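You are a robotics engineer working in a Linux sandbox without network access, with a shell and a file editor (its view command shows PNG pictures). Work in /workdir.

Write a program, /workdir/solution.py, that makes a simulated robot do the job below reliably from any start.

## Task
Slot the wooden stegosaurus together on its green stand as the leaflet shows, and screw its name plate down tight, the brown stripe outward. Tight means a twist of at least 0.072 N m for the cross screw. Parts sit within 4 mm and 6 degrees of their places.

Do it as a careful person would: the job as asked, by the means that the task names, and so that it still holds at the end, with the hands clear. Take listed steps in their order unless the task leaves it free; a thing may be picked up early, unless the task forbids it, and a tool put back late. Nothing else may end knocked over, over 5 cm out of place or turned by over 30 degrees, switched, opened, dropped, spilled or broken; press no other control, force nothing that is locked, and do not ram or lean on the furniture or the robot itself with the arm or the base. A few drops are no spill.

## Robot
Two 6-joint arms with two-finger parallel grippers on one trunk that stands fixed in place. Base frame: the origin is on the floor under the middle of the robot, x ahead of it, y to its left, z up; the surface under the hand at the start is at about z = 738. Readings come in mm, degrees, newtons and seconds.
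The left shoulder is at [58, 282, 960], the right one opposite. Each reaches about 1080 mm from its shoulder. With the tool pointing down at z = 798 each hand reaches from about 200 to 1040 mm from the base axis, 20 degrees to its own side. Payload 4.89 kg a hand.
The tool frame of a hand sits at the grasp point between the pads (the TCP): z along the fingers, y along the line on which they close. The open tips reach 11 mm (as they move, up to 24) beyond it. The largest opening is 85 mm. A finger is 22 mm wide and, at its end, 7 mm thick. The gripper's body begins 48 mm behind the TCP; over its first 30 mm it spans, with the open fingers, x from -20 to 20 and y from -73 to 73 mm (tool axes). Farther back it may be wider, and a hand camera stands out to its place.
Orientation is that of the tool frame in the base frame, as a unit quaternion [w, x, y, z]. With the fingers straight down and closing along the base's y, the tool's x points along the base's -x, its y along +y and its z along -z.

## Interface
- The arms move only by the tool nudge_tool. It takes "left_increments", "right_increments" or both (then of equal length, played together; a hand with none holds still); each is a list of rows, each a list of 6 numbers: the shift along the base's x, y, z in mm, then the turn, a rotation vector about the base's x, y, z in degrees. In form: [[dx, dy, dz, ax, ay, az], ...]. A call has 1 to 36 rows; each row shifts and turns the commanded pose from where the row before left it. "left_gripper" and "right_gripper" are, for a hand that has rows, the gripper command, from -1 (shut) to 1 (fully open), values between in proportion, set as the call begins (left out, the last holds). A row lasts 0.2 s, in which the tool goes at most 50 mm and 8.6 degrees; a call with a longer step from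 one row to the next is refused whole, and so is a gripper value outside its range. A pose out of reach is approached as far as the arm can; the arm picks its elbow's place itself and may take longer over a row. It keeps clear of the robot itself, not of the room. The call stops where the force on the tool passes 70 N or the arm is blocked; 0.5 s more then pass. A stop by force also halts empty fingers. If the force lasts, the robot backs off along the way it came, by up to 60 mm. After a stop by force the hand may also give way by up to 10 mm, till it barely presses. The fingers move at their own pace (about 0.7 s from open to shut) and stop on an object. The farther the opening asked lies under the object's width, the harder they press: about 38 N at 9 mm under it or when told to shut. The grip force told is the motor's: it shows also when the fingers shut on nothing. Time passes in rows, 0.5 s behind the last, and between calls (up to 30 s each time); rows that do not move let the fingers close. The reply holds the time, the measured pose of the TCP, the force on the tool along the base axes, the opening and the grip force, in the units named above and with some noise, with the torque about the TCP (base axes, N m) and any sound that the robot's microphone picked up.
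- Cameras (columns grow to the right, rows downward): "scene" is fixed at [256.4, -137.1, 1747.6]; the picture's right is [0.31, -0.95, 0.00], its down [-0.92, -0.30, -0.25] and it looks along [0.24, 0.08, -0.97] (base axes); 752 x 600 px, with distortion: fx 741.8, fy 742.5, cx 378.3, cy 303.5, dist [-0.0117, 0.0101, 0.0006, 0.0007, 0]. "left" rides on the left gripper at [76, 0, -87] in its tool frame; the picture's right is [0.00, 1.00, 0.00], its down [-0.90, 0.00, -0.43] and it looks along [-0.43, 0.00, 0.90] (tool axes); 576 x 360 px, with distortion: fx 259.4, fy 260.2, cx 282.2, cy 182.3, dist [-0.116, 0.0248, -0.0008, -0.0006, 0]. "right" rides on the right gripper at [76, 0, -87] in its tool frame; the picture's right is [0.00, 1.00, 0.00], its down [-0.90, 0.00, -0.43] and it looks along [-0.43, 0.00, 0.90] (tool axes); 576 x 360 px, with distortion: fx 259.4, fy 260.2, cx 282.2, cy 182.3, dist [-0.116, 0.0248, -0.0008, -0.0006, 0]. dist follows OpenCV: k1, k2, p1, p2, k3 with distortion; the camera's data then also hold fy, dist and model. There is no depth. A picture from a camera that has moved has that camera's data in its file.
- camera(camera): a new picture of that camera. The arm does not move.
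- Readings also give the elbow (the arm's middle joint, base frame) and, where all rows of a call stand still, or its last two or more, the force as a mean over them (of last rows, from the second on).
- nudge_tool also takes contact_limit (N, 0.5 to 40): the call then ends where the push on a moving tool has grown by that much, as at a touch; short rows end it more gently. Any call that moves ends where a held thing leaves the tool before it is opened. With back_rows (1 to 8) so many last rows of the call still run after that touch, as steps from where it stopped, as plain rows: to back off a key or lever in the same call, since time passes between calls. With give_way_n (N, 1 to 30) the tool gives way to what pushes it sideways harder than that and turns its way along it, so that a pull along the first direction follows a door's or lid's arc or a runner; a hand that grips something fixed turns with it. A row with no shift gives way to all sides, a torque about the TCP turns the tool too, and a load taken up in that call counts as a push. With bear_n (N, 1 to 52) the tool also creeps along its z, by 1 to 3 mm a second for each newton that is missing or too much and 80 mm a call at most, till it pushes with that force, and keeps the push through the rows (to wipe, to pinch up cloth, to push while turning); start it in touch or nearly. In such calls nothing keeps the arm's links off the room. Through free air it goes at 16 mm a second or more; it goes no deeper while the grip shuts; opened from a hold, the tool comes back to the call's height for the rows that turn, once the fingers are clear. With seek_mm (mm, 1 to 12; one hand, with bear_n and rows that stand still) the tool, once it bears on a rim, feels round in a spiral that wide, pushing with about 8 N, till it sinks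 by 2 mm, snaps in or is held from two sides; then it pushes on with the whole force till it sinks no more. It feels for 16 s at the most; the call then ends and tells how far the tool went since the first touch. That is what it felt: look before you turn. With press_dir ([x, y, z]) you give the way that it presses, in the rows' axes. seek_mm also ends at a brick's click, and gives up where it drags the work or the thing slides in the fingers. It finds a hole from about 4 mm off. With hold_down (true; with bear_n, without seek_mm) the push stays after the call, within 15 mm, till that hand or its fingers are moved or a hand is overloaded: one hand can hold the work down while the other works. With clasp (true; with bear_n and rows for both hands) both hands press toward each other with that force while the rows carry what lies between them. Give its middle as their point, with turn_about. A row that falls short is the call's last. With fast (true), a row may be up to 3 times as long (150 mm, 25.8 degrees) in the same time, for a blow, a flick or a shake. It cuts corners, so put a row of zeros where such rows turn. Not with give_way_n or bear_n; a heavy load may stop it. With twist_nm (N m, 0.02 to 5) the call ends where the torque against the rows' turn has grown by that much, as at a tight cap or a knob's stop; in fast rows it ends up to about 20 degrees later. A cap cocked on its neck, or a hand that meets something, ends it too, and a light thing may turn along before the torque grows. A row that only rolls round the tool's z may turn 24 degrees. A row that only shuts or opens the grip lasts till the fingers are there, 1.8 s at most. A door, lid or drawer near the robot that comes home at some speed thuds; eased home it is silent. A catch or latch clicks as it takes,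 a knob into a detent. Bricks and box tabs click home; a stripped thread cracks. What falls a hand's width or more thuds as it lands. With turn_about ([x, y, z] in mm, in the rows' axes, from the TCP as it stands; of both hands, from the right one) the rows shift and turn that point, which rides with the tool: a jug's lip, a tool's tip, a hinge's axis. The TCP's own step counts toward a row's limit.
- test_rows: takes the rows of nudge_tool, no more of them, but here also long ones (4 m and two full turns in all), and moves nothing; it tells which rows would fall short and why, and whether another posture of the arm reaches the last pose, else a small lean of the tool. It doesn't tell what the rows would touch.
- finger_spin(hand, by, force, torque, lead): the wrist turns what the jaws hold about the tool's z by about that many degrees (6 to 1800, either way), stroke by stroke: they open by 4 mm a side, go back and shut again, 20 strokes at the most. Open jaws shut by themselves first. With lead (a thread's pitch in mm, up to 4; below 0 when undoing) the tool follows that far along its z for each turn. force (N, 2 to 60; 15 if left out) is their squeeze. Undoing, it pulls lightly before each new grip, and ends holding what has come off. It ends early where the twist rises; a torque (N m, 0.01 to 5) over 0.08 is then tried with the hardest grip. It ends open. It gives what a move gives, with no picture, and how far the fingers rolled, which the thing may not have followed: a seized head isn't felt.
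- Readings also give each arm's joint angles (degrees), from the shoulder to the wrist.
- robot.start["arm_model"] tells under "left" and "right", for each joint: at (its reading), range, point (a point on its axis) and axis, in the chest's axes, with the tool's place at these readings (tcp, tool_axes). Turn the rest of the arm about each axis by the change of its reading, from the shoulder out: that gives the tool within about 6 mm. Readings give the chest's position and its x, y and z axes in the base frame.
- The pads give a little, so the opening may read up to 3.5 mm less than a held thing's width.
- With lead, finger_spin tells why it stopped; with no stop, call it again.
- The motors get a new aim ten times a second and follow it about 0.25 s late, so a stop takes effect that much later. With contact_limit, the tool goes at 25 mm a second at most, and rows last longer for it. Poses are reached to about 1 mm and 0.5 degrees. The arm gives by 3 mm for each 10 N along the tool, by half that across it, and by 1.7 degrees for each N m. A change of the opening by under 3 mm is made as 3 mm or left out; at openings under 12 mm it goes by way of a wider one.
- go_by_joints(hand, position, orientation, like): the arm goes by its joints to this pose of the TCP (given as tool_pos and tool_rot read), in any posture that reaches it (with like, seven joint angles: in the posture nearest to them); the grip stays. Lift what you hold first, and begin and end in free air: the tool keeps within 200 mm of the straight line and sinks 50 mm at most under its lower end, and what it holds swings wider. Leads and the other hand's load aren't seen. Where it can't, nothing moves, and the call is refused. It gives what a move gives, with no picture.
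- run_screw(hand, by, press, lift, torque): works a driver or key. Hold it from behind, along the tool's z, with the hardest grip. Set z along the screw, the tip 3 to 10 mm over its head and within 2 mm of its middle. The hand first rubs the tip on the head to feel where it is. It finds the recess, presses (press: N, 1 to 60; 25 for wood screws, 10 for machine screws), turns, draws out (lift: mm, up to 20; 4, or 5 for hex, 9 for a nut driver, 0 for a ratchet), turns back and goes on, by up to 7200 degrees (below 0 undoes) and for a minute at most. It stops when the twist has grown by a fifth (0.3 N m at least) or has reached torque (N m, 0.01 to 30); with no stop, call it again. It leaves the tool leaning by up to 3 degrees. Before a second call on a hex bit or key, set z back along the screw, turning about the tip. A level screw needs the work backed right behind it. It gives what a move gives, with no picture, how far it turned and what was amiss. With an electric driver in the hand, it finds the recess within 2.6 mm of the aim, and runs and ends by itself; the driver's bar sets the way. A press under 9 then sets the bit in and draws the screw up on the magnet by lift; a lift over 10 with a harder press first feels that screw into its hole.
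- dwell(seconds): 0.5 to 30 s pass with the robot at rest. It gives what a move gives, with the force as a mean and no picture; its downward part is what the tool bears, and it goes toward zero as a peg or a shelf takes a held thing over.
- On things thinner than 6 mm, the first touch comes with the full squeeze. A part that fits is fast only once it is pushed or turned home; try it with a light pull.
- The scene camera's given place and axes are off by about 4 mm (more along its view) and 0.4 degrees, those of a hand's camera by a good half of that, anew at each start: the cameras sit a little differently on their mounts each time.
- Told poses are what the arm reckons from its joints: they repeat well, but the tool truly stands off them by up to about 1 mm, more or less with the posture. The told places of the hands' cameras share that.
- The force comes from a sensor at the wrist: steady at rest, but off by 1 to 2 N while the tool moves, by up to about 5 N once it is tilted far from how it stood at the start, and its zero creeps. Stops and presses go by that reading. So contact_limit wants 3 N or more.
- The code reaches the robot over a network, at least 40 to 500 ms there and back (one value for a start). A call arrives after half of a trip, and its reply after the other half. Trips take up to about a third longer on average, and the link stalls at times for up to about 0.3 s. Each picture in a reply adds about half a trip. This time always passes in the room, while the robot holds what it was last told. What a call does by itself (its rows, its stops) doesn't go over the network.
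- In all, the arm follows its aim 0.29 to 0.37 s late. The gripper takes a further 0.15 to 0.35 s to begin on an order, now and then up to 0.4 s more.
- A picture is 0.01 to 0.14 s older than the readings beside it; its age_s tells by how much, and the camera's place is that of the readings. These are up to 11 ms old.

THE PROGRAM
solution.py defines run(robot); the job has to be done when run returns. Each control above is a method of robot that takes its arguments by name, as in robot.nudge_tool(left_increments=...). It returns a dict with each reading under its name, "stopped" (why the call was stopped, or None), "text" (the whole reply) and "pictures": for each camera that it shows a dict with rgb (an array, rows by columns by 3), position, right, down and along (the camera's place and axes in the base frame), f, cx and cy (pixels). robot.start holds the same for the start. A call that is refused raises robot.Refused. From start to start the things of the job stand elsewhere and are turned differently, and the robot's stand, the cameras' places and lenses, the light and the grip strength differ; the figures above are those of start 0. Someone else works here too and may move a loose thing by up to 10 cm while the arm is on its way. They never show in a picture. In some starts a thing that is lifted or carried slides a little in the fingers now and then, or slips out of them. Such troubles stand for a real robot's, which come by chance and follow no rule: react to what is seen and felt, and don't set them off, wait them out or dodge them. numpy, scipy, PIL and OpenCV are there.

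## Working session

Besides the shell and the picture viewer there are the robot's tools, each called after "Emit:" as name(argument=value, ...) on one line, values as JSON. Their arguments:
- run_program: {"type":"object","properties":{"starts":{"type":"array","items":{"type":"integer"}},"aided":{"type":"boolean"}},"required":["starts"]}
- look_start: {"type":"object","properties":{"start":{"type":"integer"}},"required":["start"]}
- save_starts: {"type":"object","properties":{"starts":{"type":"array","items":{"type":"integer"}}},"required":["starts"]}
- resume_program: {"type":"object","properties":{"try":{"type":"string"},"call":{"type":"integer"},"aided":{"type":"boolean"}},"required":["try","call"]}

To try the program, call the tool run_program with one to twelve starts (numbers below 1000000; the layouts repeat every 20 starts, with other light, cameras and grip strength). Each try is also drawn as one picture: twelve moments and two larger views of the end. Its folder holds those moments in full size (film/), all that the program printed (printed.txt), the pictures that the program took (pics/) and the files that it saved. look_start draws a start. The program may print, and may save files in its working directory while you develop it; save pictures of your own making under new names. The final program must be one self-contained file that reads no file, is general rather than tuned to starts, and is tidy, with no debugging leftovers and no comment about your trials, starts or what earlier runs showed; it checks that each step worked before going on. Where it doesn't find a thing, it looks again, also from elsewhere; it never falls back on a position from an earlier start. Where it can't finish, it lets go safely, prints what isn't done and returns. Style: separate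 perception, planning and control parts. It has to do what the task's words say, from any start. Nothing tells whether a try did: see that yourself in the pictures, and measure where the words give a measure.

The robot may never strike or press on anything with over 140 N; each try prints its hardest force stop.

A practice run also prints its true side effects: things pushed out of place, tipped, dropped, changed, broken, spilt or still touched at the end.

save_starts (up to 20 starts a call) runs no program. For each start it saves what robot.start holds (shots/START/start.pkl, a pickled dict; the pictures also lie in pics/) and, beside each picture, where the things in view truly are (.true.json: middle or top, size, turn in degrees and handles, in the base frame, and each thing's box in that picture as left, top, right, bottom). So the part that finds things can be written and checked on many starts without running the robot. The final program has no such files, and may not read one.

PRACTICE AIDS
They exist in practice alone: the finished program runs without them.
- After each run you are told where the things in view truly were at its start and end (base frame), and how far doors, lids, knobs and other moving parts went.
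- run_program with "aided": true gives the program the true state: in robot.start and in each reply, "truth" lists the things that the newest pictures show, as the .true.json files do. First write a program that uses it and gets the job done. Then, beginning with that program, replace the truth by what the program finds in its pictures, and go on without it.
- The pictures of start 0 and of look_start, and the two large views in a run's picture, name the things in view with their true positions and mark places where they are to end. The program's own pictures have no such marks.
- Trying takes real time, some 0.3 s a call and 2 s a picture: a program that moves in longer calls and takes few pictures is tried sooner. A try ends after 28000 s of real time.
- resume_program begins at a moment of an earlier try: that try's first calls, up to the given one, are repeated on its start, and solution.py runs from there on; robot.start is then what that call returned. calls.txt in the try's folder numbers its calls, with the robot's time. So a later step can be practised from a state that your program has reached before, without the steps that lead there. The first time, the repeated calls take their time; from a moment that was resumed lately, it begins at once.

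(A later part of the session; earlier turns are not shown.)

```bash
cd /workdir/w; cat src/47_plan.py
```

```text
class Grip:
    """A way to hold a part: the tool's pose in the part's frame.

    A low one has the tips just short of what bears the part; in a rough one the part turns as it likes.
    """

    def __init__(self, tool, width, cost=0.0, low=False, rough=False):
        self.tool, self.width, self.cost, self.low, self.rough = tool, width, cost, low, rough
        self.opening = float(round(width + (6 if width == SCREW_HEAD else 13)))
        self.tried_by = []

    def holds_at(self, width):
        return width > 1.5 and abs(width - self.width) < (9 if self.rough else 4)


def pinches(spot, approach, closing, width, cost=0.0, rolls=(0,), beyond=8.0, low=False):
    """Grips whose tips reach so far beyond a spot, rolled about it, with the camera on either side."""
    closing, grips = np.array(closing, float), []
    for roll, side in itertools.product(sorted({*rolls, *np.negative(rolls)}), (1, -1)):
        way = turn(*closing * roll)[:3, :3] @ approach
        tool = frame(spot + way * (beyond - finger_reach(width)), way, side * closing)
        grips.append(Grip(tool, width, cost + abs(roll) / 15, low))
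    return grips


@functools.cache
def grips_of(name):
    x, y, _ = np.eye(3)
    shape, rolls, grips = shape_of(name), (0, 12, 24, 36, 46), []
    top = shape.box.high[2]
    if name == "backbone":
        for along in (14, -16, 46, -46, 80):
            spot = (along, 0, np.interp(along, list(BACK_LINE), list(BACK_LINE.values())) - 15)
            grips += pinches(spot, -UP, y, BOARD, abs(along - 14) / 25, rolls)
        for side, (along, height, width) in itertools.product((y, -y), ((16, 56.6, 45.5), (60, 53, 41))):
            grips += pinches((along, 0, height), side, UP, width, 2 + along / 50, beyond=1.8, low=True)
    elif name in RACKED:
        if name == "tail spikes":
            spots = [(0, 0, 31), (0, 16, 33), (0, -16, 33), (0, 19, 38), (0, -19, 38)]
        else:
            spots = [(0, 0, top - depth) for depth in ((14,) if name.endswith("legs") else (13, 10, 7))]
        for spot in spots:
            grips += pinches(spot, -UP, x, BOARD, norm(np.subtract(spot, spots[0])) / 6, rolls)
        width = 2 * shape.points[shape.points[:, 2] < 9, 1].max()
        for side in (x, -x):
            grips += pinches((0, 0, 4), side, y, width, 2, beyond=1.8, low=True)
    elif name == "head":
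        for way in (-UP, UP, x, -x):
            grips += pinches((4, 0, 13), way, y, 22, 0, rolls[:4])
        for way in (-UP, y, -y):
            grips += pinches((0, 0, 8), way, x, 46, 3, rolls[:3], beyond=4)
    elif name == "name plate":
        for way, along in itertools.product((-UP, UP), (0, 30, -30)):
            grips += pinches((along, 0, PLATE_HEIGHT / 2), way, y, 22, abs(along) / 10, beyond=2.2, low=True)
            grips += pinches((along, 0, PLATE_HEIGHT / 2) - 6.5 * way, way, y, 22, 3 + abs(along) / 10, (45,), beyond=0)
    elif name == "screwdriver":
        for closing in (x, y):
            grips += pinches((0, 0, 70), -UP, closing, 33)
            for way in (np.cross(closing, UP), np.cross(UP, closing)):
                grips += pinches((0, 0, 44), way, closing, 26.5, 3, beyond=7)
    else:
        lying = inverse(lying_screw([0, 0, 0], 0))
        for yaw in (0, 180):
            grips.append(Grip(lying @ pointing_down([11.5, 0, finger_reach(4) - 2.5], yaw), 4.0, yaw / 120, low=True))
        for yaw, (offset, roll) in itertools.product(range(0, 360, 30), ((0, 0), (6, 0), (-6, 0), (-5, 22), (5, -22))):
            tool = pointing_down([-3, 0, 0], yaw, roll) @ shift(offset, 0, (0.3 if roll else 2.5) - finger_reach(12))
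            grips.append(Grip(lying @ tool, 12.0, 2 + abs(heading(yaw)[1]) + abs(offset) / 6 + abs(roll) / 20, True, True))
        grips += pinches((0, 0, SHANK_LENGTH), -UP, y, SCREW_HEAD, beyond=1.4, low=True)
    return sorted(grips, key=lambda grip: grip.cost)


@dataclasses.dataclass
class Seat:
    """Where a part belongs: on which body, and at what pose on it, which it may take with any of the turns.

    The part meets its fit depth above that pose, and has to come straight down from rise above it, past its mates.
    Once there it has some play along and about its axes, at the height of its joint.
    """

    base: str
    pose: np.ndarray
    depth: float
    rise: float
    play: tuple
    joint: float = 0.0
    turns: tuple = (0, 180)
    mates: tuple = ()

    @property
    def bite(self):
        """The height from which the part is fast in every direction: crossed notches are so only half way in."""
        return min(self.depth, NOTCH_DEPTH)

    def goals(self, world):
        return [world.bodies[self.base].pose @ self.pose @ turn(z=yaw) for yaw in self.turns]

    def nearest(self, world, part):
        goal = min(self.goals(world), key=lambda pose: gap(pose, part.pose)[1])
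        return frame(goal[:3, 3], goal[:3, 2], part.pose[:3, 1]) if self.turns == ANY_WAY else goal

    def is_ready(self, world):
        base = world.bodies.get(self.base)
        return bool(base) and (base.name not in SEATS or base.root.name == "stand")

    def has_entered(self, world, part):
        miss = inverse(self.nearest(world, part)) @ part.pose
        x, y, z = apply(miss, self.joint * UP) - self.joint * UP
        return np.hypot(x, y) < 5 and -7 < z < self.depth + 1 and miss[2, 2] > 0.98 and miss[0, 0] > 0.98

    def height(self, world, part):
        """How far the part stands above its place, at the worse of its joints."""
        joints = np.array([(x, 0, self.joint) for x in ((-SLOT_X, SLOT_X) if part.name == "backbone" else (0,))])
        return float((apply(inverse(self.nearest(world, part)) @ part.pose, joints) - joints)[:, 2].max())


def screw_seat(along):
    """A screw's seat is where it comes to its thread."""
    depth = SHANK_LENGTH - THREAD_DEPTH
    return Seat("stand", shift(along, HOLE_Y, PLATE_HEIGHT - depth), depth, 24, (0.4, 0.4, 2, 2, 2, 0), 3, ANY_WAY, ("name plate",))


def leg_seat(along):
    return Seat("stand", shift(along, SLOT_Y, -SLOT_DEPTH), SLOT_DEPTH, SLOT_DEPTH + 16, (0.3, 0.4, 0.6, 0.3, 1.5, 0.3), 6)


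def rib_seat(name, along):
    points = SHAPES[name].points
    joint = points[np.abs(points[:, 1]) < 2, 2].min()
    pose = shift(along, 0, BACK_LINE[along] - NOTCH_DEPTH - joint)
    return Seat("backbone", pose, 2 * NOTCH_DEPTH, joint + 26, (1, 1, 1, 2, 2, 2.5), joint, mates=("backbone",))


ANY_WAY, TOW, TAIL_START = tuple(range(0, 360, 45)), 40.0, 7.5
SEATS = {
    "name plate": Seat("stand", shift(0, HOLE_Y), 0, 45, (1, 1, 0.2, 0, 0, 1), turns=(0,)),
    "screw 1": screw_seat(-HOLE_X),
    "screw 2": screw_seat(HOLE_X),
    "screwdriver": Seat("fittings stand", shift(DRIVER_X, 0, DRIVER_FLOOR), 32, 48, (1, 1, 1, 2, 2, 10), 15, ANY_WAY),
    "short legs": leg_seat(-SLOT_X),
    "tall legs": leg_seat(SLOT_X),
    "backbone": Seat("stand", shift(0, SLOT_Y, 32.4), 2 * NOTCH_DEPTH, 40, (1.6, 0.4, 0.7, 1.5, 0.4, 0.3), 36, (0,),
                     ("short legs", "tall legs")),
    "red rib": rib_seat("red rib", -32),
    "orange rib": rib_seat("orange rib", 0),
    "yellow rib": rib_seat("yellow rib", 32),
    "blue rib": rib_seat("blue rib", 96),
    "tail spikes": rib_seat("tail spikes", 130),
    "head": Seat("backbone", shift(NECK_X - SOCKET_X, 0, NECK_TOP - SOCKET_DEPTH), SOCKET_DEPTH, SOCKET_DEPTH + 16,
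                 (1, 1, 1, 2, 2, 2), 6, (0,), ("backbone",)),
}

# What is held down while a part is forced, if not the stand. A push on the overhanging ones levers the backbone up.
OVERHANGING = {"blue rib": ("orange rib", "red rib"), "tail spikes": ("orange rib", "red rib"), "head": ("orange rib", "yellow rib")}
ANCHORS = {**dict.fromkeys(("red rib", "orange rib", "yellow rib"), ("backbone", "stand")), **OVERHANGING}


def rightful_pose(world, name):
    """Where a part belongs on the stand, with none of the joints' play taken up."""
    if name not in SEATS:
        return world.bodies[name].pose
    seat = SEATS[name]
    return rightful_pose(world, seat.base) @ inverse(world.bodies[seat.base].pose) @ seat.nearest(world, world.bodies[name])


def access_cost(room, grip, pose, rise):
    """What it costs to have the open hand at a grip on a part at this pose, and to go straight up from there."""
    tool = pose @ grip.tool
    if tool[2, 2] > -0.66 or (grip.low and tool[2, 2] > -0.9):
        return np.inf
    corners = apply(tool, [(side * FINGER_WIDTH / 2, 0, finger_reach(grip.width)) for side in (1, -1)])
    if corners[:, 2].min() < room.world.table - 1.5:
        return np.inf
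    least = np.inf
    for height in (2, rise / 3, rise):
        least = min(least, room.clearance(raised(tool, height), grip.opening, loaded=False))
        if least < 0.8:
            return np.inf
    joints = room.hand.chain.solve(raised(tool, rise))
    return 0.4 * max(0.0, 6 - least) + abs(joints[5]) / 200 + ramp(joints[2], 70, 0) + ramp(abs(joints[5]), 140, 170)


class Stage:
    """One hand's share in carrying a part: with this grip, it takes the part to that pose."""

    def __init__(self, hand, grip, pose):
        self.hand, self.grip, self.pose = hand, grip, pose


class Carry:
    """Plans how a part gets from where it is to one of some goals: in one hand, or from hand to hand."""

    LIFT, STAND_OFF = 40.0, 40.0

    def __init__(self, world, part, goals, rise):
        self.world, self.part, self.goals, self.rise = world, part, goals, rise
        self.rooms = {hand: Room(world, hand, without=[part], alone=True) for hand in world.hands}
        self.options = [(hand, grip) for grip in grips_of(part.name) for hand in world.hands]
        held = [(hand, Grip(inverse(hand.hold), hand.width)) for hand in world.hands if hand.load is part]
        self.firsts = held or self.options
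        self.taking, self.putting = functools.cache(self._taking), functools.cache(self._putting)

    def _taking(self, hand, grip):
        if hand.load is self.part:
            return 0.0
        return access_cost(self.rooms[hand], grip, self.part.pose, self.LIFT) + 0.7 * grip.tried_by.count(hand) ** 2

    def _putting(self, hand, grip):
        short = TAIL_START * (self.part.name == "tail spikes")
        costs = [access_cost(self.rooms[hand], grip, raised(goal, short), self.rise) for goal in self.goals]
        goal = self.goals[int(np.argmin(costs))]
        crosses = hand.outward * (goal[1, 3] - self.world.bodies["stand"].pose[1, 3]) < 0
        return min(costs) + 4 * (crosses and self.part.name in OVERHANGING), goal

    def plan(self):
        return self.direct() or self.passed_on()

    def direct(self):
        best, least = None, np.inf
        for hand, grip in self.firsts:
            if grip.cost < least and grip.cost + self.taking(hand, grip) < least:
                cost, goal = self.putting(hand, grip)
                cost += grip.cost + self.taking(hand, grip)
                best, least = ([Stage(hand, grip, goal)], cost) if cost < least else (best, least)
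        return best

    def passed_on(self):
        takers = [(hand, grip) for hand, grip in self.firsts if not grip.rough and self.taking(hand, grip) < np.inf]
        pairs = [(a[1].cost + b[1].cost + self.taking(*a) + self.putting(*b)[0], *a, *b)
                 for a in takers for b in self.options if a[0] is not b[0] and self.putting(*b)[0] < np.inf]
        for _, giver, first, taker, second in sorted(pairs, key=lambda pair: pair[0])[:60]:
            meeting = self._meeting(giver, first, taker, second) if self._fit_together(first, second) else None
            if meeting is not None:
                return [Stage(giver, first, meeting), Stage(taker, second, self.putting(taker, second)[1])]
        return None

    @staticmethod
    def _fit_together(first, second):
        """Whether both hands can be on the part at once."""
        if not 60 < angle_between(first.tool[:3, 2], second.tool[:3, 2]) < 140:
            return False
        skin = np.vstack([block.skin(5) for block in hand_blocks(first.opening)])
        points = apply(inverse(second.tool) @ first.tool, skin)
        return all(block.distance(points).min() > 1.5 - second.low for block in hand_blocks(second.opening))

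    def _meeting(self, giver, first, taker, second):
        """A pose of the part, low over the table if it may be, at which both hands lean in to it from their sides."""
        a, b = first.tool[:3, 2], second.tool[:3, 2]
        in_part = frame((first.tool[:3, 3] + second.tool[:3, 3]) / 2, a + b, giver.outward * (b - a))
        x, y, _ = self.world.bodies["stand"].middle
        for back, height, share, pitch in itertools.product((0, 100, 220), (130, 190, 260), (0.7, 0), (0, 25)):
            pose = pointing_down([max(x - back, 430), share * y, self.world.table + height], 0, pitch) @ inverse(in_part)
            tools = {giver: pose @ first.tool, taker: pose @ second.tool}
            if all(self.rooms[hand].clearance(tools[hand] @ shift(z=-off), grip.opening, loaded=False) > Room.MARGIN + 6
                   for hand, grip in ((giver, first), (taker, second)) for off in (0, self.STAND_OFF)):
                links = [np.vstack(hand.limbs(hand.chain.solve(tool))) for hand, tool in tools.items()]
                cloud = apply(pose, self.part.shape.cloud[::5])
                free = min(cdist(cloud, self.rooms[giver].balls[:, :3]).min(), cloud[:, 2].min() - self.world.table)
                if cdist(*links).min() > 2 * Hand.LINK_RADIUS + 40 and free > 35:
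                    return pose
        return None


def free_spots(world, part, room_needed):
    """Places on the table, amid the things that are known on it, with that much room round them; the handiest first."""
    others = [body for body in world.besides(part) if body.name != "leaflet"]
    hull = cv2.convexHull(np.float32(np.vstack([body.cloud for body in others])[:, :2]))
    clouds = np.vstack([body.cloud for body in world.besides(part)])
    spots = apply(world.bench, [(x, y, 0) for x in range(-300, 301, 20) for y in range(-400, 401, 20)])
    spots = spots[[cv2.pointPolygonTest(hull, (float(x), float(y)), True) > 10 for x, y, _ in spots]]
    room = cdist(spots[:, :2], clouds[:, :2]).min(1)
    costs = norm(spots[:, :2] - (520, 0)) - 3 * np.minimum(room, room_needed + 40)
    chosen = []
    for i in np.argsort(costs):
        if room[i] > room_needed and all(norm(spots[i] - other) > 60 for other in chosen):
            chosen.append(spots[i])
    return chosen


def stopover(world, part, goals, rise):
    """The stage that sets a part down, as it lies but for its yaw, where it can be taken on from; or None."""
    lying = shift(*-part.middle[:2], -part.cloud[:, 2].min()) @ part.pose
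    goals_between = []
    for spot in free_spots(world, part, part.shape.radius + 15)[:5]:
        poses = [shift(*spot) @ turn(z=yaw) @ lying for yaw in (0, 90, -90, 180)]
        goals_between += [pose for pose in poses if Carry(world, Body(part.name, part.shape, pose), goals, rise).plan()]
        plan = goals_between and Carry(world, part, goals_between, Carry.LIFT).direct()
        if plan:
            return plan[0]
    return None


def towing(world, holder):
    """The stage that draws the backbone's rest a little nearer by one of its posts, or None."""
    x = np.eye(3)[0]
    grips = [grip for along, height in ((SLOT_X, 56), (-SLOT_X, 39)) for across in (9, -9)
             for grip in pinches((along, across, height), -UP, x, 12, rolls=(30, 46), beyond=3)]
    best, least = None, np.inf
    for hand in world.hands:
        room = Room(world, hand, without=[holder], alone=True)
        goal = shift(*TOW * unit((hand.chain.points[0] - holder.middle) * (1, 1, 0))) @ holder.pose
        for grip in grips:
            cost = grip.cost + access_cost(room, grip, holder.pose, 10) + access_cost(room, grip, goal, 10)
            best, least = (Stage(hand, grip, goal), cost) if cost < least else (best, least)
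    return best


def pressing_spots(world, part):
    """The places at which a part can be pushed down, on whatever is topmost there; the better ones first."""
    places = {"stand": [(0, -15), (0, 45), (0, HOLE_Y), *itertools.product((-62, 62), (-40,)), *itertools.product((-86, 86), (-15, 46))],
              "backbone": [(x, 0) for x in (0, -32, 32, 50, -50, 62, -62)], "head": [(SOCKET_X, 0)]}.get(part.name, [(0, 0)])
    cloud = apply(inverse(part.pose), np.vstack([body.cloud for body in world.group(part.root)]))
    return [apply(part.pose, (*place, cloud[norm(cloud[:, :2] - place) < 8, 2].max())) for place in places]


def finger_on(spot, pose):
    """The pose, shifted so that the lowest edge of the shut fingers is at the spot."""
    edge = np.r_[np.clip(-5 * pose[2, :2], -1, 1) * (10, 6), finger_reach(0)]
    return shift(*spot - apply(pose, edge)) @ pose


def pressing_ways(room, part):
    """Straight ways of the shut hand, each from free air to just over a place at which it can push the part down."""
    if part.name == "tail spikes":
        between = [frame(apply(part.pose, (43 + finger_reach(0)) * UP), -UP, side * part.pose[:3, 0]) for side in (1, -1)]
        yield from ((raised(pose, 50), pose) for pose in between if room.is_free(raised(pose, 50), pose, 3))
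    slants = [(0, 0), (12, 0), *itertools.product((24, 40, 54, 66), (0, 40, -40, 80, -80, 130, -130))]
    for spot, (lean, swing) in itertools.product(pressing_spots(room.world, part), slants):
        away = bearing(spot - room.world.other(room.hand).pose[:3, 3]) + swing
        tilt = turn(*lean * heading(away + 90))
        poses = [finger_on(spot + 10 * UP, tilt @ pointing_down(spot, away + yaw)) for yaw in range(0, 360, 90 if lean else 30)]
        for pose in sorted(poses, key=lambda pose: gap(pose, room.hand.pose)[1]):
            if room.clearance(pose) > 6:
                for entry in (raised(pose, 25), raised(pose @ shift(z=-60), 10), raised(pose @ shift(z=-130), 10)):
                    if room.clearance(entry) > Room.MARGIN + 4 and room.is_free(entry, pose, 6):
                        yield entry, pose
```

```bash
cd /workdir/w; cat src/50_control.py src/55_lookout.py
```

```text
# ======================================================================================
# Control: moving the arms
# ======================================================================================

class Trouble(Exception):
    """A step didn't work out."""


class Missing(Trouble):
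    """A thing isn't where it was taken to be."""

    def __init__(self, body):
        super().__init__(f"the {body.name} isn't where it was")
        body.lost = True


class Arm(Hand):
    """A hand that can be moved. Its aim is the commanded pose, which the measured one scatters about."""

    GIVE = 0.4

    def __init__(self, side, robot):
        super().__init__(side, robot.start)
        self.robot, self.aim, self.retreat = robot, self.pose, []

    @property
    def pinning(self):
        """Whether the hand holds something down; it then knows its retreat."""
        return bool(self.retreat)

    def call(self, control, **arguments):
        try:
            reply = getattr(self.robot, control)(**arguments)
        except self.robot.Refused as refusal:
            raise Trouble(f"{control} was refused: {refusal}") from refusal
        self.read(reply)
        self.aim, self.retreat, load = self.pose, [], self.load
        if load and (self.width < 1.5 or "left the tool" in (reply["stopped"] or "")):
            self.load = self.hold = self.bound = None
            raise Missing(load)
        return reply

    def play(self, rows, opening=None, **options):
        """Plays rows of increments, and tells why they were stopped, or None."""
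        if opening is not None:
            options[f"{self.side}_gripper"] = float(np.clip(2 * opening / FULL_OPENING - 1, -1, 1))
        rows = np.array(rows, float).tolist()
        for first in range(0, len(rows), 36):
            stopped = self.call("nudge_tool", **{f"{self.side}_increments": rows[first:first + 36]}, **options)["stopped"]
            if stopped:
                return stopped
        return None

    def follow(self, corners, step=42.0, **options):
        """Goes through these poses on straight lines, and tells why it was stopped, or None."""
        poses = [self.aim]
        for corner in corners:
            if len(poses) == 1 or max(gap(poses[-1], corner)) > 0.01:
                poses += self.chain.way(poses[-1], corner, step, 8.0)
        told = [pose @ inverse(self.offset) for pose in poses]
        rows = [np.r_[b[:3, 3] - a[:3, 3], rotation_between(a, b)] for a, b in zip(told, told[1:])]
        stopped = self.play(rows + [np.zeros(6)] * (len(rows) > 1), **options)
        reached = min(poses, key=lambda pose: sum(gap(pose, self.pose))) if stopped else poses[-1]
        if is_near(reached, self.pose, 1.5, 0.8):
            self.aim = blend(reached, self.pose, 0.25)
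        elif not stopped and norm(self.force) > 4:
            self.aim = reached
        return stopped

    def move(self, *corners, **options):
        """Goes through free air."""
        stopped = self.follow(corners, **options)
        if stopped or not is_near(self.pose, corners[-1], 8, 4):
            raise Trouble(f"the {self.side} arm didn't get there ({stopped or 'it fell short'})")

    def lift(self, height=Carry.LIFT):
        self.move(raised(self.pose, height), step=10.0)

    def weigh(self):
        aim = self.aim
        self.call("dwell", seconds=0.8)
        self.aim = aim
        return self.force

    def set_fingers(self, opening):
        if abs(opening - self.width) > 1.5:
            aim = self.aim
            if not self.play([np.zeros(6)], opening):
                self.aim = aim

    def feel(self, goal, step=5.0, limit=4.0):
        """Goes gently toward the goal, and tells whether a touch ended that."""
        return bool(self.follow([goal], step, contact_limit=limit))

    def settle(self, goal, way=-UP):
        """Gets in line with the goal and comes to it along this way; tells whether a touch ended that."""
        left = (goal[:3, 3] - self.pose[:3, 3]) @ way
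        return self.feel(shift(*(-0.7 * left * way)) @ goal) or self.feel(goal, 3.0)

    def bear(self, force, stroke=np.zeros(3), **options):
        """Pushes down with that force, and meanwhile slides by the stroke."""
        aim = shift(*stroke) @ self.aim
        if not self.play([np.r_[stroke / 3, 0, 0, 0]] * 3 + [np.zeros(6)] * 3, bear_n=force, press_dir=[0, 0, -1], **options):
            self.aim = raised(aim, self.pose[2, 3] - aim[2, 3] - self.GIVE * self.force[2])

    def unpin(self):
        if self.pinning:
            self.move(*self.retreat, step=10.0)

    def grasp(self, part, grip):
        """Shuts the fingers, which square the part between them, and tells whether they hold it."""
        if grip.low and grip.width > 15:
            self.set_fingers(grip.width - 2)
        self.set_fingers(0)
        note("grasp", part.name, self.width, grip.width, self.force) #DEV
        if not grip.holds_at(self.width):
            return False
        miss = inverse(part.pose @ grip.tool) @ self.pose
        self.hold = inverse(grip.tool @ shift(miss[0, 3], 0, miss[2, 3]) @ turn(y=rotation_between(np.eye(4), miss)[1]))
        self.load, self.gripped, part.pose, part.base = part, self.hold, self.pose @ self.hold, None
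        return True

    def let_go(self, room=13.0):
        self.load = self.hold = self.bound = None
        self.set_fingers(self.width + room)


class Rig:
    """Both arms in their world."""

    def __init__(self, robot):
        self.robot = robot
        self.arms = [Arm("left", robot), Arm("right", robot)]
        self.world = World(self.arms)

    def picture(self, arm):
        data = self.robot.camera(camera=arm.side)["pictures"][arm.side]
        return Picture(data, arm.correction, arm.screens(self.world.other(arm)))

    def free_arms(self):
        return [arm for arm in self.arms if not arm.load]

    def make_room(self, arm, place):
        """Parks the other arm if it is near a place where this one has to work."""
        other = self.world.other(arm)
        if other.outward * (other.pose[1, 3] - place[1]) < 330:
            self.park(other)

    def park(self, arm, far=False):
        """Takes the arm out of the other one's way."""
        goal = self.world.parking(arm, far)
        if gap(arm.pose, goal)[0] > 20 and gap(arm.pose, self.world.parking(arm, far=True))[0] > 20:
            route = Room(self.world, arm).route(goal)
            if not route:
                raise Trouble(f"the {arm.side} arm has no way out")
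            arm.move(*route)

    def travel(self, arm, goal, **options):
        """Takes the arm to a pose by a free way; the other arm makes room if it has to."""
        route = Room(self.world, arm).route(goal)
        for far in (False, True):
            if not route:
                self.park(self.world.other(arm), far)
                route = Room(self.world, arm).route(goal)
        if not route:
            raise Trouble(f"the {arm.side} arm has no free way")
        arm.move(*route, **options)

    def look(self, arm, points, stations, **options):
        """A list with a picture of the points from one of the stations; empty where none can be had."""
        goal = Room(self.world, arm).viewpoint(np.atleast_2d(points), stations, **options)
        if goal is None:
            return []
        with contextlib.suppress(Trouble):
            self.travel(arm, goal)
        return [self.picture(arm)] if is_near(arm.pose, goal, 60, 15) else []

    def bear_on(self, arm, part, force):
        """Sets the shut fingers on top of a part, where they go on pushing; tells whether they do."""
        arm.set_fingers(0)
        room = Room(self.world, arm)
        for entry, pose in itertools.islice(pressing_ways(room, part), 40):
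            if room.route(entry):
                self.travel(arm, entry)
                if not arm.feel(pose) and arm.feel(raised(pose, -26), 1.2, 4.0):
                    arm.bear(force, hold_down=True)
                    arm.retreat = [raised(arm.pose, 10), entry]
                else:
                    arm.move(raised(arm.pose, 10), entry, step=10.0)
                note("bear", part.name, arm.side, inverse(part.pose) @ pose @ shift(z=24), arm.pose[:3, 3] - pose[:3, 3], arm.force) #DEV
                break
        return arm.pinning

    def steady(self, arm, part):
        """Has the arm hold the work down against a push or a pull on the part, and tells whether it does."""
        anchors = [self.world.bodies[name] for name in ANCHORS.get(part.name, ("stand",)) if not arm.load]
        return arm.pinning or any(self.bear_on(arm, anchor, 18.0) for anchor in anchors)

    def back_off(self):
        """After a mishap, takes the hands up from what they are at."""
        for arm in self.arms:
            arm.bound = None
            with contextlib.suppress(Trouble):
                arm.unpin()
                if not arm.load and 1.5 < arm.width < FULL_OPENING - 13:
                    arm.let_go()
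                room = Room(self.world, arm)
                if room.clearance(arm.pose) < Room.MARGIN:
                    ways = [raised(arm.pose, 30), arm.pose @ shift(z=-30), raised(arm.pose, 15)]
                    arm.feel(next((pose for pose in ways if room.clearance(pose) > -3), ways[0]), 4.0, 15.0)


class Lookout:
    """Takes the cameras about, and keeps the world up to date with what they see."""

    STOCK = ("leaflet", "backbone", "backbone rest", "orange rib", "yellow rib", "red rib", "blue rib", "tail spikes",
             *RACKS, "tall legs", "short legs", "screwdriver", "fittings stand", "name plate", "head")
    OVERVIEW = [(180, 80, 440), (180, 70, 450), (180, 55, 450)]

    def __init__(self, rig):
        self.rig, self.world = rig, rig.world
        self.screw_places, self.examined = [], []

    def survey(self):
        """Calibrates both cameras on the stand and finds the things around it."""
        pictures = []
        for arm in self.rig.arms:
            arm.move(Room(self.world, arm).above(arm.pose, max(self.world.table + 340, arm.pose[2, 3])), opening=FULL_OPENING)
        for arm in self.rig.arms:
            self.rig.park(self.world.other(arm))
            pictures += self._calibrate(arm) + self._sweep(arm)
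        chart = Chart(pictures, self.middle, 480)
        for name in self.STOCK:
            body = find(name, chart, self.world)
            if body:
                self.world.enter(body)
        for body in self.world.besides():
            self.world.enter(body)
        self.world.fence_off()
        self.screw_places = self._screw_places(pictures, self.middle, 430, thorough=False)

    def _screw_places(self, pictures, middle, span, thorough=True):
        """Where screws may lie: on the table or, in a thorough search, on the things that stand on it."""
        bodies = [body for body in self.world.besides() if not body.lost]
        places = [place for body in bodies if thorough and body.name in ("stand", *HOLDERS.values())
                  for place in blots(pictures, body, bodies)[:2]] + glints(pictures, middle, min(span, 430), bodies, thorough)
        places = [place for place in places if np.all(np.abs(apply(inverse(self.world.bench), place)[:2]) < (330, 430))]
        return sorted(places, key=lambda place: sum(norm(place - other) < 15 for other in self.examined))

    @property
    def middle(self):
        return np.r_[self.world.bodies["stand"].middle[:2], self.world.table + LYING_HEIGHT]

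    def _stand_places(self, arm):
        level = self.world.table + STAND_HEIGHT
        if "stand" in self.world.bodies:
            yield self.world.bodies["stand"].pose[:3, 3]
        yield from green_patches([Picture(data) for data in self.rig.robot.start["pictures"].values()], level)[:3]
        for y in (0, 300, -300):
            yield from green_patches(self.rig.look(arm, [650, y, level], self.OVERVIEW), level)[:2]

    def _calibrate(self, arm):
        for place in self._stand_places(arm):
            _TAG[0] = "cal" #DEV
            pictures = self.rig.look(arm, place, self.OVERVIEW)
            stand = pictures and find_stand(pictures[0], place, self.world.table)
            if not stand:
                continue
            for yaw, elevation in ((-160, 88), (-90, 65), (0, 65), (45, 88), (90, 65)):
                stations = [(arm.outward * yaw + 180, elevation, 250), (180, 80, 250), (180, 65, 250)]
                pictures += self.rig.look(arm, stand.pose[:3, 3], stations, yaws=[arm.outward * yaw], subject=self.world.bodies.get("stand"))
            if calibrate(stand, pictures, 6) is None:
                continue
            stand.pose[2, 3] = self._touch(arm, stand.pose[:3, 3])
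            correction = calibrate(stand, pictures, 0)
            if correction is not None:
                arm.correction, arm.offset = correction, finger_offset(arm, pictures)
                note("fingers", arm.offset) #DEV
                self.world.table = self.world.enter(stand).pose[2, 3] - STAND_HEIGHT
                return pictures
        raise Trouble("the stand wasn't found")

    def _touch(self, arm, place):
        """The height at which the shut fingers meet a top at about this place, if they get there."""
        contact = pointing_down(place + finger_reach(0) * UP, arm.outward * 90)
        way = [Room(self.world, arm).above(contact, contact[2, 3] + height) for height in (120, 25)]
        if gap(way[1], contact)[0] > 45 or arm.chain.solve(way[1]) is None:
            return place[2]
        self.rig.travel(arm, way[0], opening=0)
        arm.move(way[1])
        touched = arm.feel(raised(way[1], -20)) or arm.feel(raised(way[1], -31), 1.0)
        height = arm.pose[2, 3] - finger_reach(0)
        note("touch", height, place[2], touched, arm.force) #DEV
        arm.move(way[1], way[0])
        arm.set_fingers(FULL_OPENING)
        return height if touched and abs(height - place[2]) < 5 else place[2]

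    def _sweep(self, arm, swing=0):
        """Pictures of the arm's half of the table."""
        _TAG[0] = "sweep" #DEV
        ahead = bearing(self.world.bodies["stand"].pose[:3, 0]) % 180 - 90
        yaw, pictures = ahead + arm.outward * swing, []
        for forward, sideways, elevation in ((-100, 90, 80), (-70, 290, 70), (110, 290, 65), (140, 90, 65)):
            place = self.middle + forward * heading(ahead) + arm.outward * sideways * heading(ahead + 90)
            stations = [(yaw + 180, elevation, 300), (yaw + 180, 88, 300), (180, 60, 330)]
            pictures += self.rig.look(arm, place + 30 * UP, stations, yaws=[yaw, yaw + 30, yaw - 30], share=0)
        return pictures

    def close_ups(self, points, distance, share=0.7):
        """Pictures of the points from several sides, by the nearer hand if it gets there."""
        _TAG[0] = "close" #DEV
        points = np.atleast_2d(points)
        for arm in sorted(self.rig.free_arms(), key=lambda arm: -arm.outward * points[0, 1]):
            self.rig.make_room(arm, points[0])
            pictures = []
            for azimuth in (180, 60, -60):
                stations = [(azimuth + swing, elevation, distance * scale) for scale in (1, 1.4)
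                            for elevation in (65, 80, 50) for swing in (0, 35, -35)]
                pictures += self.rig.look(arm, points, stations, share=share)
            if pictures:
                return pictures
        return []

    def _searches(self, place):
        """Ever wider sets of pictures, each with the middle and the span of what it covers."""
        if place is not None:
            place = np.r_[place[:2], self.middle[2]]
            yield self.close_ups(place + 60 * UP, 230), place, 220
        for swing in (0, -70, 70):
            pictures = []
            for arm in self.rig.free_arms():
                self.rig.park(self.world.other(arm))
                pictures += self.rig.look(arm, self.middle + 130 * UP, [(180 + swing, 80, 300)], share=0) + self._sweep(arm, swing)
            yield pictures, self.middle, 480

    def locate(self, name):
        """The body of that name, which is searched for unless its place is known."""
        known = self.world.bodies.get(name)
        if known and not known.lost:
            return known
        searches = self._searches(known.middle if known else None)
        body = self._search_screw(name, searches) if shape_of(name) is SHAPES["screw"] else self._search_part(name, searches)
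        if not body:
            raise Trouble(f"the {name} wasn't found")
        return self.world.enter(body)

    def _find_again(self, name, chart):
        """Finds a thing, and takes one that is alike at both ends not to have been turned round."""
        body, known = find(name, chart, self.world, fallen=name in SEATS), self.world.bodies.get(name)
        if body and known and name in ("stand", *RACKS) and gap(body.pose, known.pose)[1] > 90:
            body.pose = body.pose @ turn(z=180)
        return body

    def _search_part(self, name, searches):
        known = self.world.bodies.get(name)
        for pictures, middle, span in searches:
            if pictures:
                chart = Chart(pictures, middle, span)
                root = known and known.base and self._find_again(known.root.name, chart)
                if root:
                    self.world.enter(root)
                body = self._find_again(name, chart)
                note_truth(name) #DEV
                if body:
                    return body
        return None

    def _search_screw(self, name, searches):
        known = self.world.bodies.get(name)
        fresh = (place for pictures, middle, span in searches if pictures
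                 for place in self._screw_places(pictures, middle, span)[:5])
        noted = (self.screw_places.pop(0) for _ in range(len(self.screw_places) * (not known)))
        for place in itertools.chain(noted, fresh):
            screw = find_screw(name, place, self.close_ups(place + circle(16, sides=6) @ np.eye(3)[:2], 150), self.world.besides(known))
            note_truth("cross") #DEV
            if screw:
                return screw
            self.examined.append(place)
        return None

    def inspect(self, parts):
        """Fits parts that sit on the stand anew, from several sides; those that aren't there count as lost."""
        stand = self.locate("stand")
        points = np.vstack([part.cloud[::10] for part in parts])
        pictures = self.close_ups(points, max(200.0, 0.75 * norm(np.ptp(points, axis=0))), share=0.25)
        if not pictures:
            return
        fit_root(stand, pictures, [], self.world)
        if evidence(stand, pictures, self.world.besides()) < LIKELY:
            raise Missing(stand)
        for part in parts:
            fit_play(part, pictures, self.world)
            part.lost = evidence(part, pictures, self.world.besides()) < LIKELY
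            note("inspected", part.name, evidence(part, pictures, self.world.besides()), inverse(SEATS[part.name].nearest(self.world, part)) @ part.pose) #DEV
```

```bash
cd /workdir/w; cat src/60_job.py src/70_run.py
```

```text
# ======================================================================================
# Control: handling the parts
# ======================================================================================

class Handler:
    """Takes things, passes them from hand to hand and sets them down."""

    def __init__(self, rig, lookout):
        self.rig, self.world, self.lookout = rig, rig.world, lookout
        self.towed = set()

    def fetch(self, part, goals, rise):
        """Gets the part into a hand that can take it to one of the goals, and gives that last stage."""
        plan = Carry(self.world, part, goals, rise).plan()
        if not plan:
            self.bring_nearer(part, goals, rise)
            plan = Carry(self.world, part, goals, rise).plan()
        if not plan:
            raise Trouble(f"no hand can take the {part.name} there")
        note("plan", part.name, *[x for s in plan for x in (s.hand.side, s.grip.tool, s.grip.cost)]) #DEV
        plan[0].grip.tried_by.append(plan[0].hand)
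        self.take(plan[0].hand, part, plan[0].grip)
        if len(plan) > 1:
            self.hand_over(*plan)
        return plan[-1]

    def bring_nearer(self, part, goals, rise):
        if any(arm.load is part for arm in self.rig.arms):
            self.unload()
            raise Missing(part)
        stage = stopover(self.world, part, goals, rise)
        if stage:
            note("stopover", stage.hand.side, stage.grip.tool, stage.pose) #DEV
            self.take(stage.hand, part, stage.grip)
            self.set_down(stage.hand, stage.pose)
            self.lookout.locate(part.name)
        elif part.root.name == "backbone rest" and part.root not in self.towed:
            self.tow(part.root)

    def tow(self, holder):
        stage = towing(self.world, holder)
        if stage:
            self.seize(stage.hand, holder, stage.grip, 10)
            self.towed.add(holder)
            stage.hand.load = None
            start = stage.hand.pose
            stage.hand.feel(shift(*stage.pose[:3, 3] - holder.pose[:3, 3]) @ start, 3.0, 8.0)
            self.world.move(holder, stage.hand.pose @ inverse(start) @ holder.pose)
            stage.hand.let_go()
            stage.hand.move(raised(stage.hand.pose @ shift(z=-15), 15))

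    def seize(self, arm, part, grip, hover=Carry.LIFT):
        _TAG[0] = "take " + part.name #DEV
        self.rig.make_room(arm, part.middle)
        arm.set_fingers(grip.opening)
        self.rig.travel(arm, raised(part.pose @ grip.tool, hover))
        before = part.pose #DEV
        score = refit(part, [self.rig.picture(arm)], self.world)
        note("hover", part.name, score, part.pose, inverse(before) @ part.pose); note_truth(part.name) #DEV
        if score < LIKELY or not self.close_in(arm, part, grip, -UP):
            raise Missing(part)

    @staticmethod
    def close_in(arm, part, grip, way):
        """Brings the open fingers round the part along this way, shuts them and tells whether they hold it."""
        def past(distance):
            return shift(*distance * way) @ part.pose @ grip.tool

        if arm.settle(past(-2.5 * grip.low), way):
            return False
        if grip.low:
            advance = finger_reach(grip.width) - finger_reach(grip.opening)
            if arm.feel(past(advance + 4), 1.0, 3.0):
                note("low", (arm.pose - past(advance + 0.8))[:3, 3] @ way) #DEV
                part.pose = shift(*way * ((arm.pose - past(advance + 0.8))[:3, 3] @ way)) @ part.pose
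            arm.follow([past(0)])
        return arm.grasp(part, grip)

    def take(self, arm, part, grip):
        if arm.load is not part:
            base, helper = part.base, self.world.other(arm)
            fast = part.root.name == "stand" and SEATS[part.name].bite >= SOCKET_DEPTH
            self.seize(arm, part, grip)
            if fast and not self.rig.steady(helper, part):
                part.base = base
                arm.let_go()
                raise Trouble(f"the work can't be held while the {part.name} is pulled out")
            arm.move(raised(arm.pose, 16), step=4.0)
            arm.lift(Carry.LIFT - 16)
            helper.unpin()

    def hand_over(self, first, second):
        giver, taker, part = first.hand, second.hand, first.hand.load
        _TAG[0] = "pass " + part.name #DEV
        self.rig.travel(giver, first.pose @ inverse(giver.hold))
        taker.set_fingers(second.grip.opening)
        self.rig.travel(taker, part.pose @ second.grip.tool @ shift(z=-Carry.STAND_OFF))
        sight_offer(giver, self.rig.picture(giver), self.rig.picture(taker), self.world)
        if not self.close_in(taker, part, second.grip, taker.pose[:3, 2]):
            taker.set_fingers(second.grip.opening)
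            taker.move(taker.pose @ shift(z=-Carry.STAND_OFF), step=10.0)
            raise Trouble(f"the {part.name} didn't pass to the {taker.side} hand")
        giver.let_go()
        giver.move(giver.pose @ shift(z=-Carry.STAND_OFF), step=10.0)
        self.rig.park(giver)

    def set_down(self, arm, pose):
        """Lowers the load till it touches the table at about this pose."""
        tool = pose @ inverse(arm.hold)
        self.rig.travel(arm, raised(tool, Carry.LIFT))
        if not arm.feel(raised(tool, 4)):
            arm.feel(raised(tool, -15), 1.0, 3.0)
        arm.load.lost = True
        arm.let_go()
        arm.lift()

    def unload(self):
        """Lays what the hands hold on the bare table."""
        for arm in self.rig.arms:
            for spot in free_spots(self.world, arm.load, 25) if arm.load else ():
                part, room = arm.load, Room(self.world, arm, alone=True)
                poses = [pointing_down(spot, yaw) @ arm.hold for yaw in range(-150, 151, 30)]
                poses = [raised(pose, spot[2] - apply(pose, part.shape.cloud)[:, 2].min()) for pose in poses]
                free = [pose for pose in poses if room.clearance(raised(pose, 10) @ inverse(arm.hold)) > 7]
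                if free:
                    self.set_down(arm, free[0])
                    break

    def straighten(self, rib):
        """Takes a rib that sits askew by its top and sets it right, and the backbone along with it."""
        base, goal = rib.base, rightful_pose(self.world, rib.name)
        for stage in Carry(self.world, rib, [goal], Carry.LIFT).direct() or ():
            self.seize(stage.hand, rib, stage.grip)
            rib.base = base
            stage.hand.feel(raised(rightful_pose(self.world, rib.name), -0.5) @ inverse(stage.hand.hold), 0.5, 8.0)
            stage.hand.let_go()
            stage.hand.lift()

    def press_home(self, part):
        """Pushes on a part that stands too high in its seat."""
        _TAG[0] = "press " + part.name #DEV
        levers = part.name in OVERHANGING
        middle = part.root.pose[1, 3] * levers
        for arm in sorted(self.rig.free_arms(), key=lambda arm: -arm.outward * (part.pose[1, 3] - middle)):
            helper = self.world.other(arm)
            self.rig.make_room(arm, part.middle)
            if levers:
                self.rig.park(arm)
            pressed = self.rig.bear_on(arm, part, 16.0 if not levers or self.rig.steady(helper, part) else 5.0)
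            arm.unpin()
            helper.unpin()
            if pressed:
                return


# ======================================================================================
# The job
# ======================================================================================

class Job:
    """Works through the leaflet's steps, and through each one again until it has worked."""

    SCREWS = ("screw 1", "screw 2")
    RIBS = ("red rib", "orange rib", "yellow rib", "blue rib")
    WOODWORK = ("short legs", "tall legs", "backbone", *RIBS, "tail spikes", "head")
    ATTEMPTS = 7
    ATTEMPTS = 4 #DEV

    def __init__(self, robot):
        self.rig = Rig(robot)
        self.world, self.lookout = self.rig.world, Lookout(self.rig)
        self.handler = Handler(self.rig, self.lookout)
        self.steps = [("survey", "kit"), ("fit", "name plate"), *itertools.product(("find", "fit", "tighten"), self.SCREWS),
                      ("put back", "screwdriver"), *itertools.product(("fit", "check"), self.WOODWORK),
                      *[("straighten", rib) for rib in self.RIBS]]
        self.actions = {"survey": lambda _: self.lookout.survey(), "find": self.lookout.locate, "fit": self.fit, "put back": self.fit,
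                        "tighten": self.tighten, "check": self.check, "straighten": self.straighten}
        self.inspected, self.jammed = False, None

    def do(self):
        while self.steps and self.persist(*self.steps[0]):
            self.steps.pop(0)
        for action in (self.handler.unload, *[functools.partial(self.rig.park, arm) for arm in self.rig.arms * 2]):
            with contextlib.suppress(Trouble):
                action()
        self.steps = self.steps[:1] #DEV
        print("Not done: " + ", ".join(map(" ".join, self.steps)) if self.steps else "All done.")

    def persist(self, verb, name):
        for _ in range(self.ATTEMPTS):
            try:
                note("STEP", verb, name) #DEV
                self.actions[verb](name)
                return True
            except Trouble as trouble:
                note("TROUBLE", trouble) #DEV
                reason = trouble
                self.rig.back_off()
        print(f"Couldn't {verb} the {name}: {reason}.")
        return False

    def fit(self, name):
        seat = SEATS[name]
        self.lookout.locate(self.lookout.locate(seat.base).root.name)
        for mate in seat.mates:
            self.fit(mate)
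        part = self.lookout.locate(name)
        if part.base is not self.world.bodies[seat.base] or not self.is_in_line(part) or part is self.jammed:
            self.inspected, self.jammed = False, None
            if any(arm.load not in (None, part) for arm in self.rig.arms):
                self.handler.unload()
            stage = self.handler.fetch(part, seat.goals(self.world), seat.rise)
            FITTINGS.get(name, RibFitting)(self.rig, stage.hand, seat, stage.pose).do()
        if name in self.WOODWORK and seat.height(self.world, part) > 2:
            self.press_home(part)
        if not self.is_in_line(part):
            raise Trouble(f"the {name} doesn't sit right")

    def press_home(self, part):
        """A part that doesn't yield to a push is jammed, and has to be fitted anew unless another one rests on it."""
        seat = SEATS[part.name]
        self.inspected = False
        self.handler.press_home(part)
        self.lookout.inspect([*map(self.world.bodies.get, seat.mates), part])
        if part.lost or seat.height(self.world, part) > 3:
            if not any(part.name in SEATS[other.name].mates for other in self.world.group(part.root)[1:]):
                self.jammed = None if part.lost else part
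            raise Trouble(f"the {part.name} isn't home")

    def is_in_line(self, part):
        seat = SEATS[part.name]
        if part.name != "name plate" or any(body.name in self.SCREWS for body in self.world.group(part.root)):
            return seat.has_entered(self.world, part)
        holes = np.array([(-HOLE_X, 0, 0), (HOLE_X, 0, 0)])
        return norm(apply(part.pose, holes) - apply(seat.nearest(self.world, part), holes)).max() < 1.2

    def tighten(self, name):
        self.lookout.locate("stand")
        seat = Tightening.seat_on(self.world.bodies[name])
        stage = self.handler.fetch(self.lookout.locate("screwdriver"), seat.goals(self.world), seat.rise)
        Tightening(self.rig, stage.hand, seat, stage.pose).do()

    def inspect(self):
        if not self.inspected:
            self.lookout.inspect([self.world.bodies[part] for part in self.WOODWORK if self.world.bodies[part].root.name == "stand"])
            self.inspected = True

    def check(self, name):
        self.inspect()
        self.fit(name)

    def straighten(self, name):
        self.check(name)
        rib = self.world.bodies[name]
        points = np.array([(0, 0, 0), rib.shape.middle])
        if norm(apply(rib.pose, points) - apply(rightful_pose(self.world, name), points)).max() > 2:
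            self.inspected = False
            self.handler.straighten(rib)
            self.check(name)


def run(robot):
    Job(robot).do()
```

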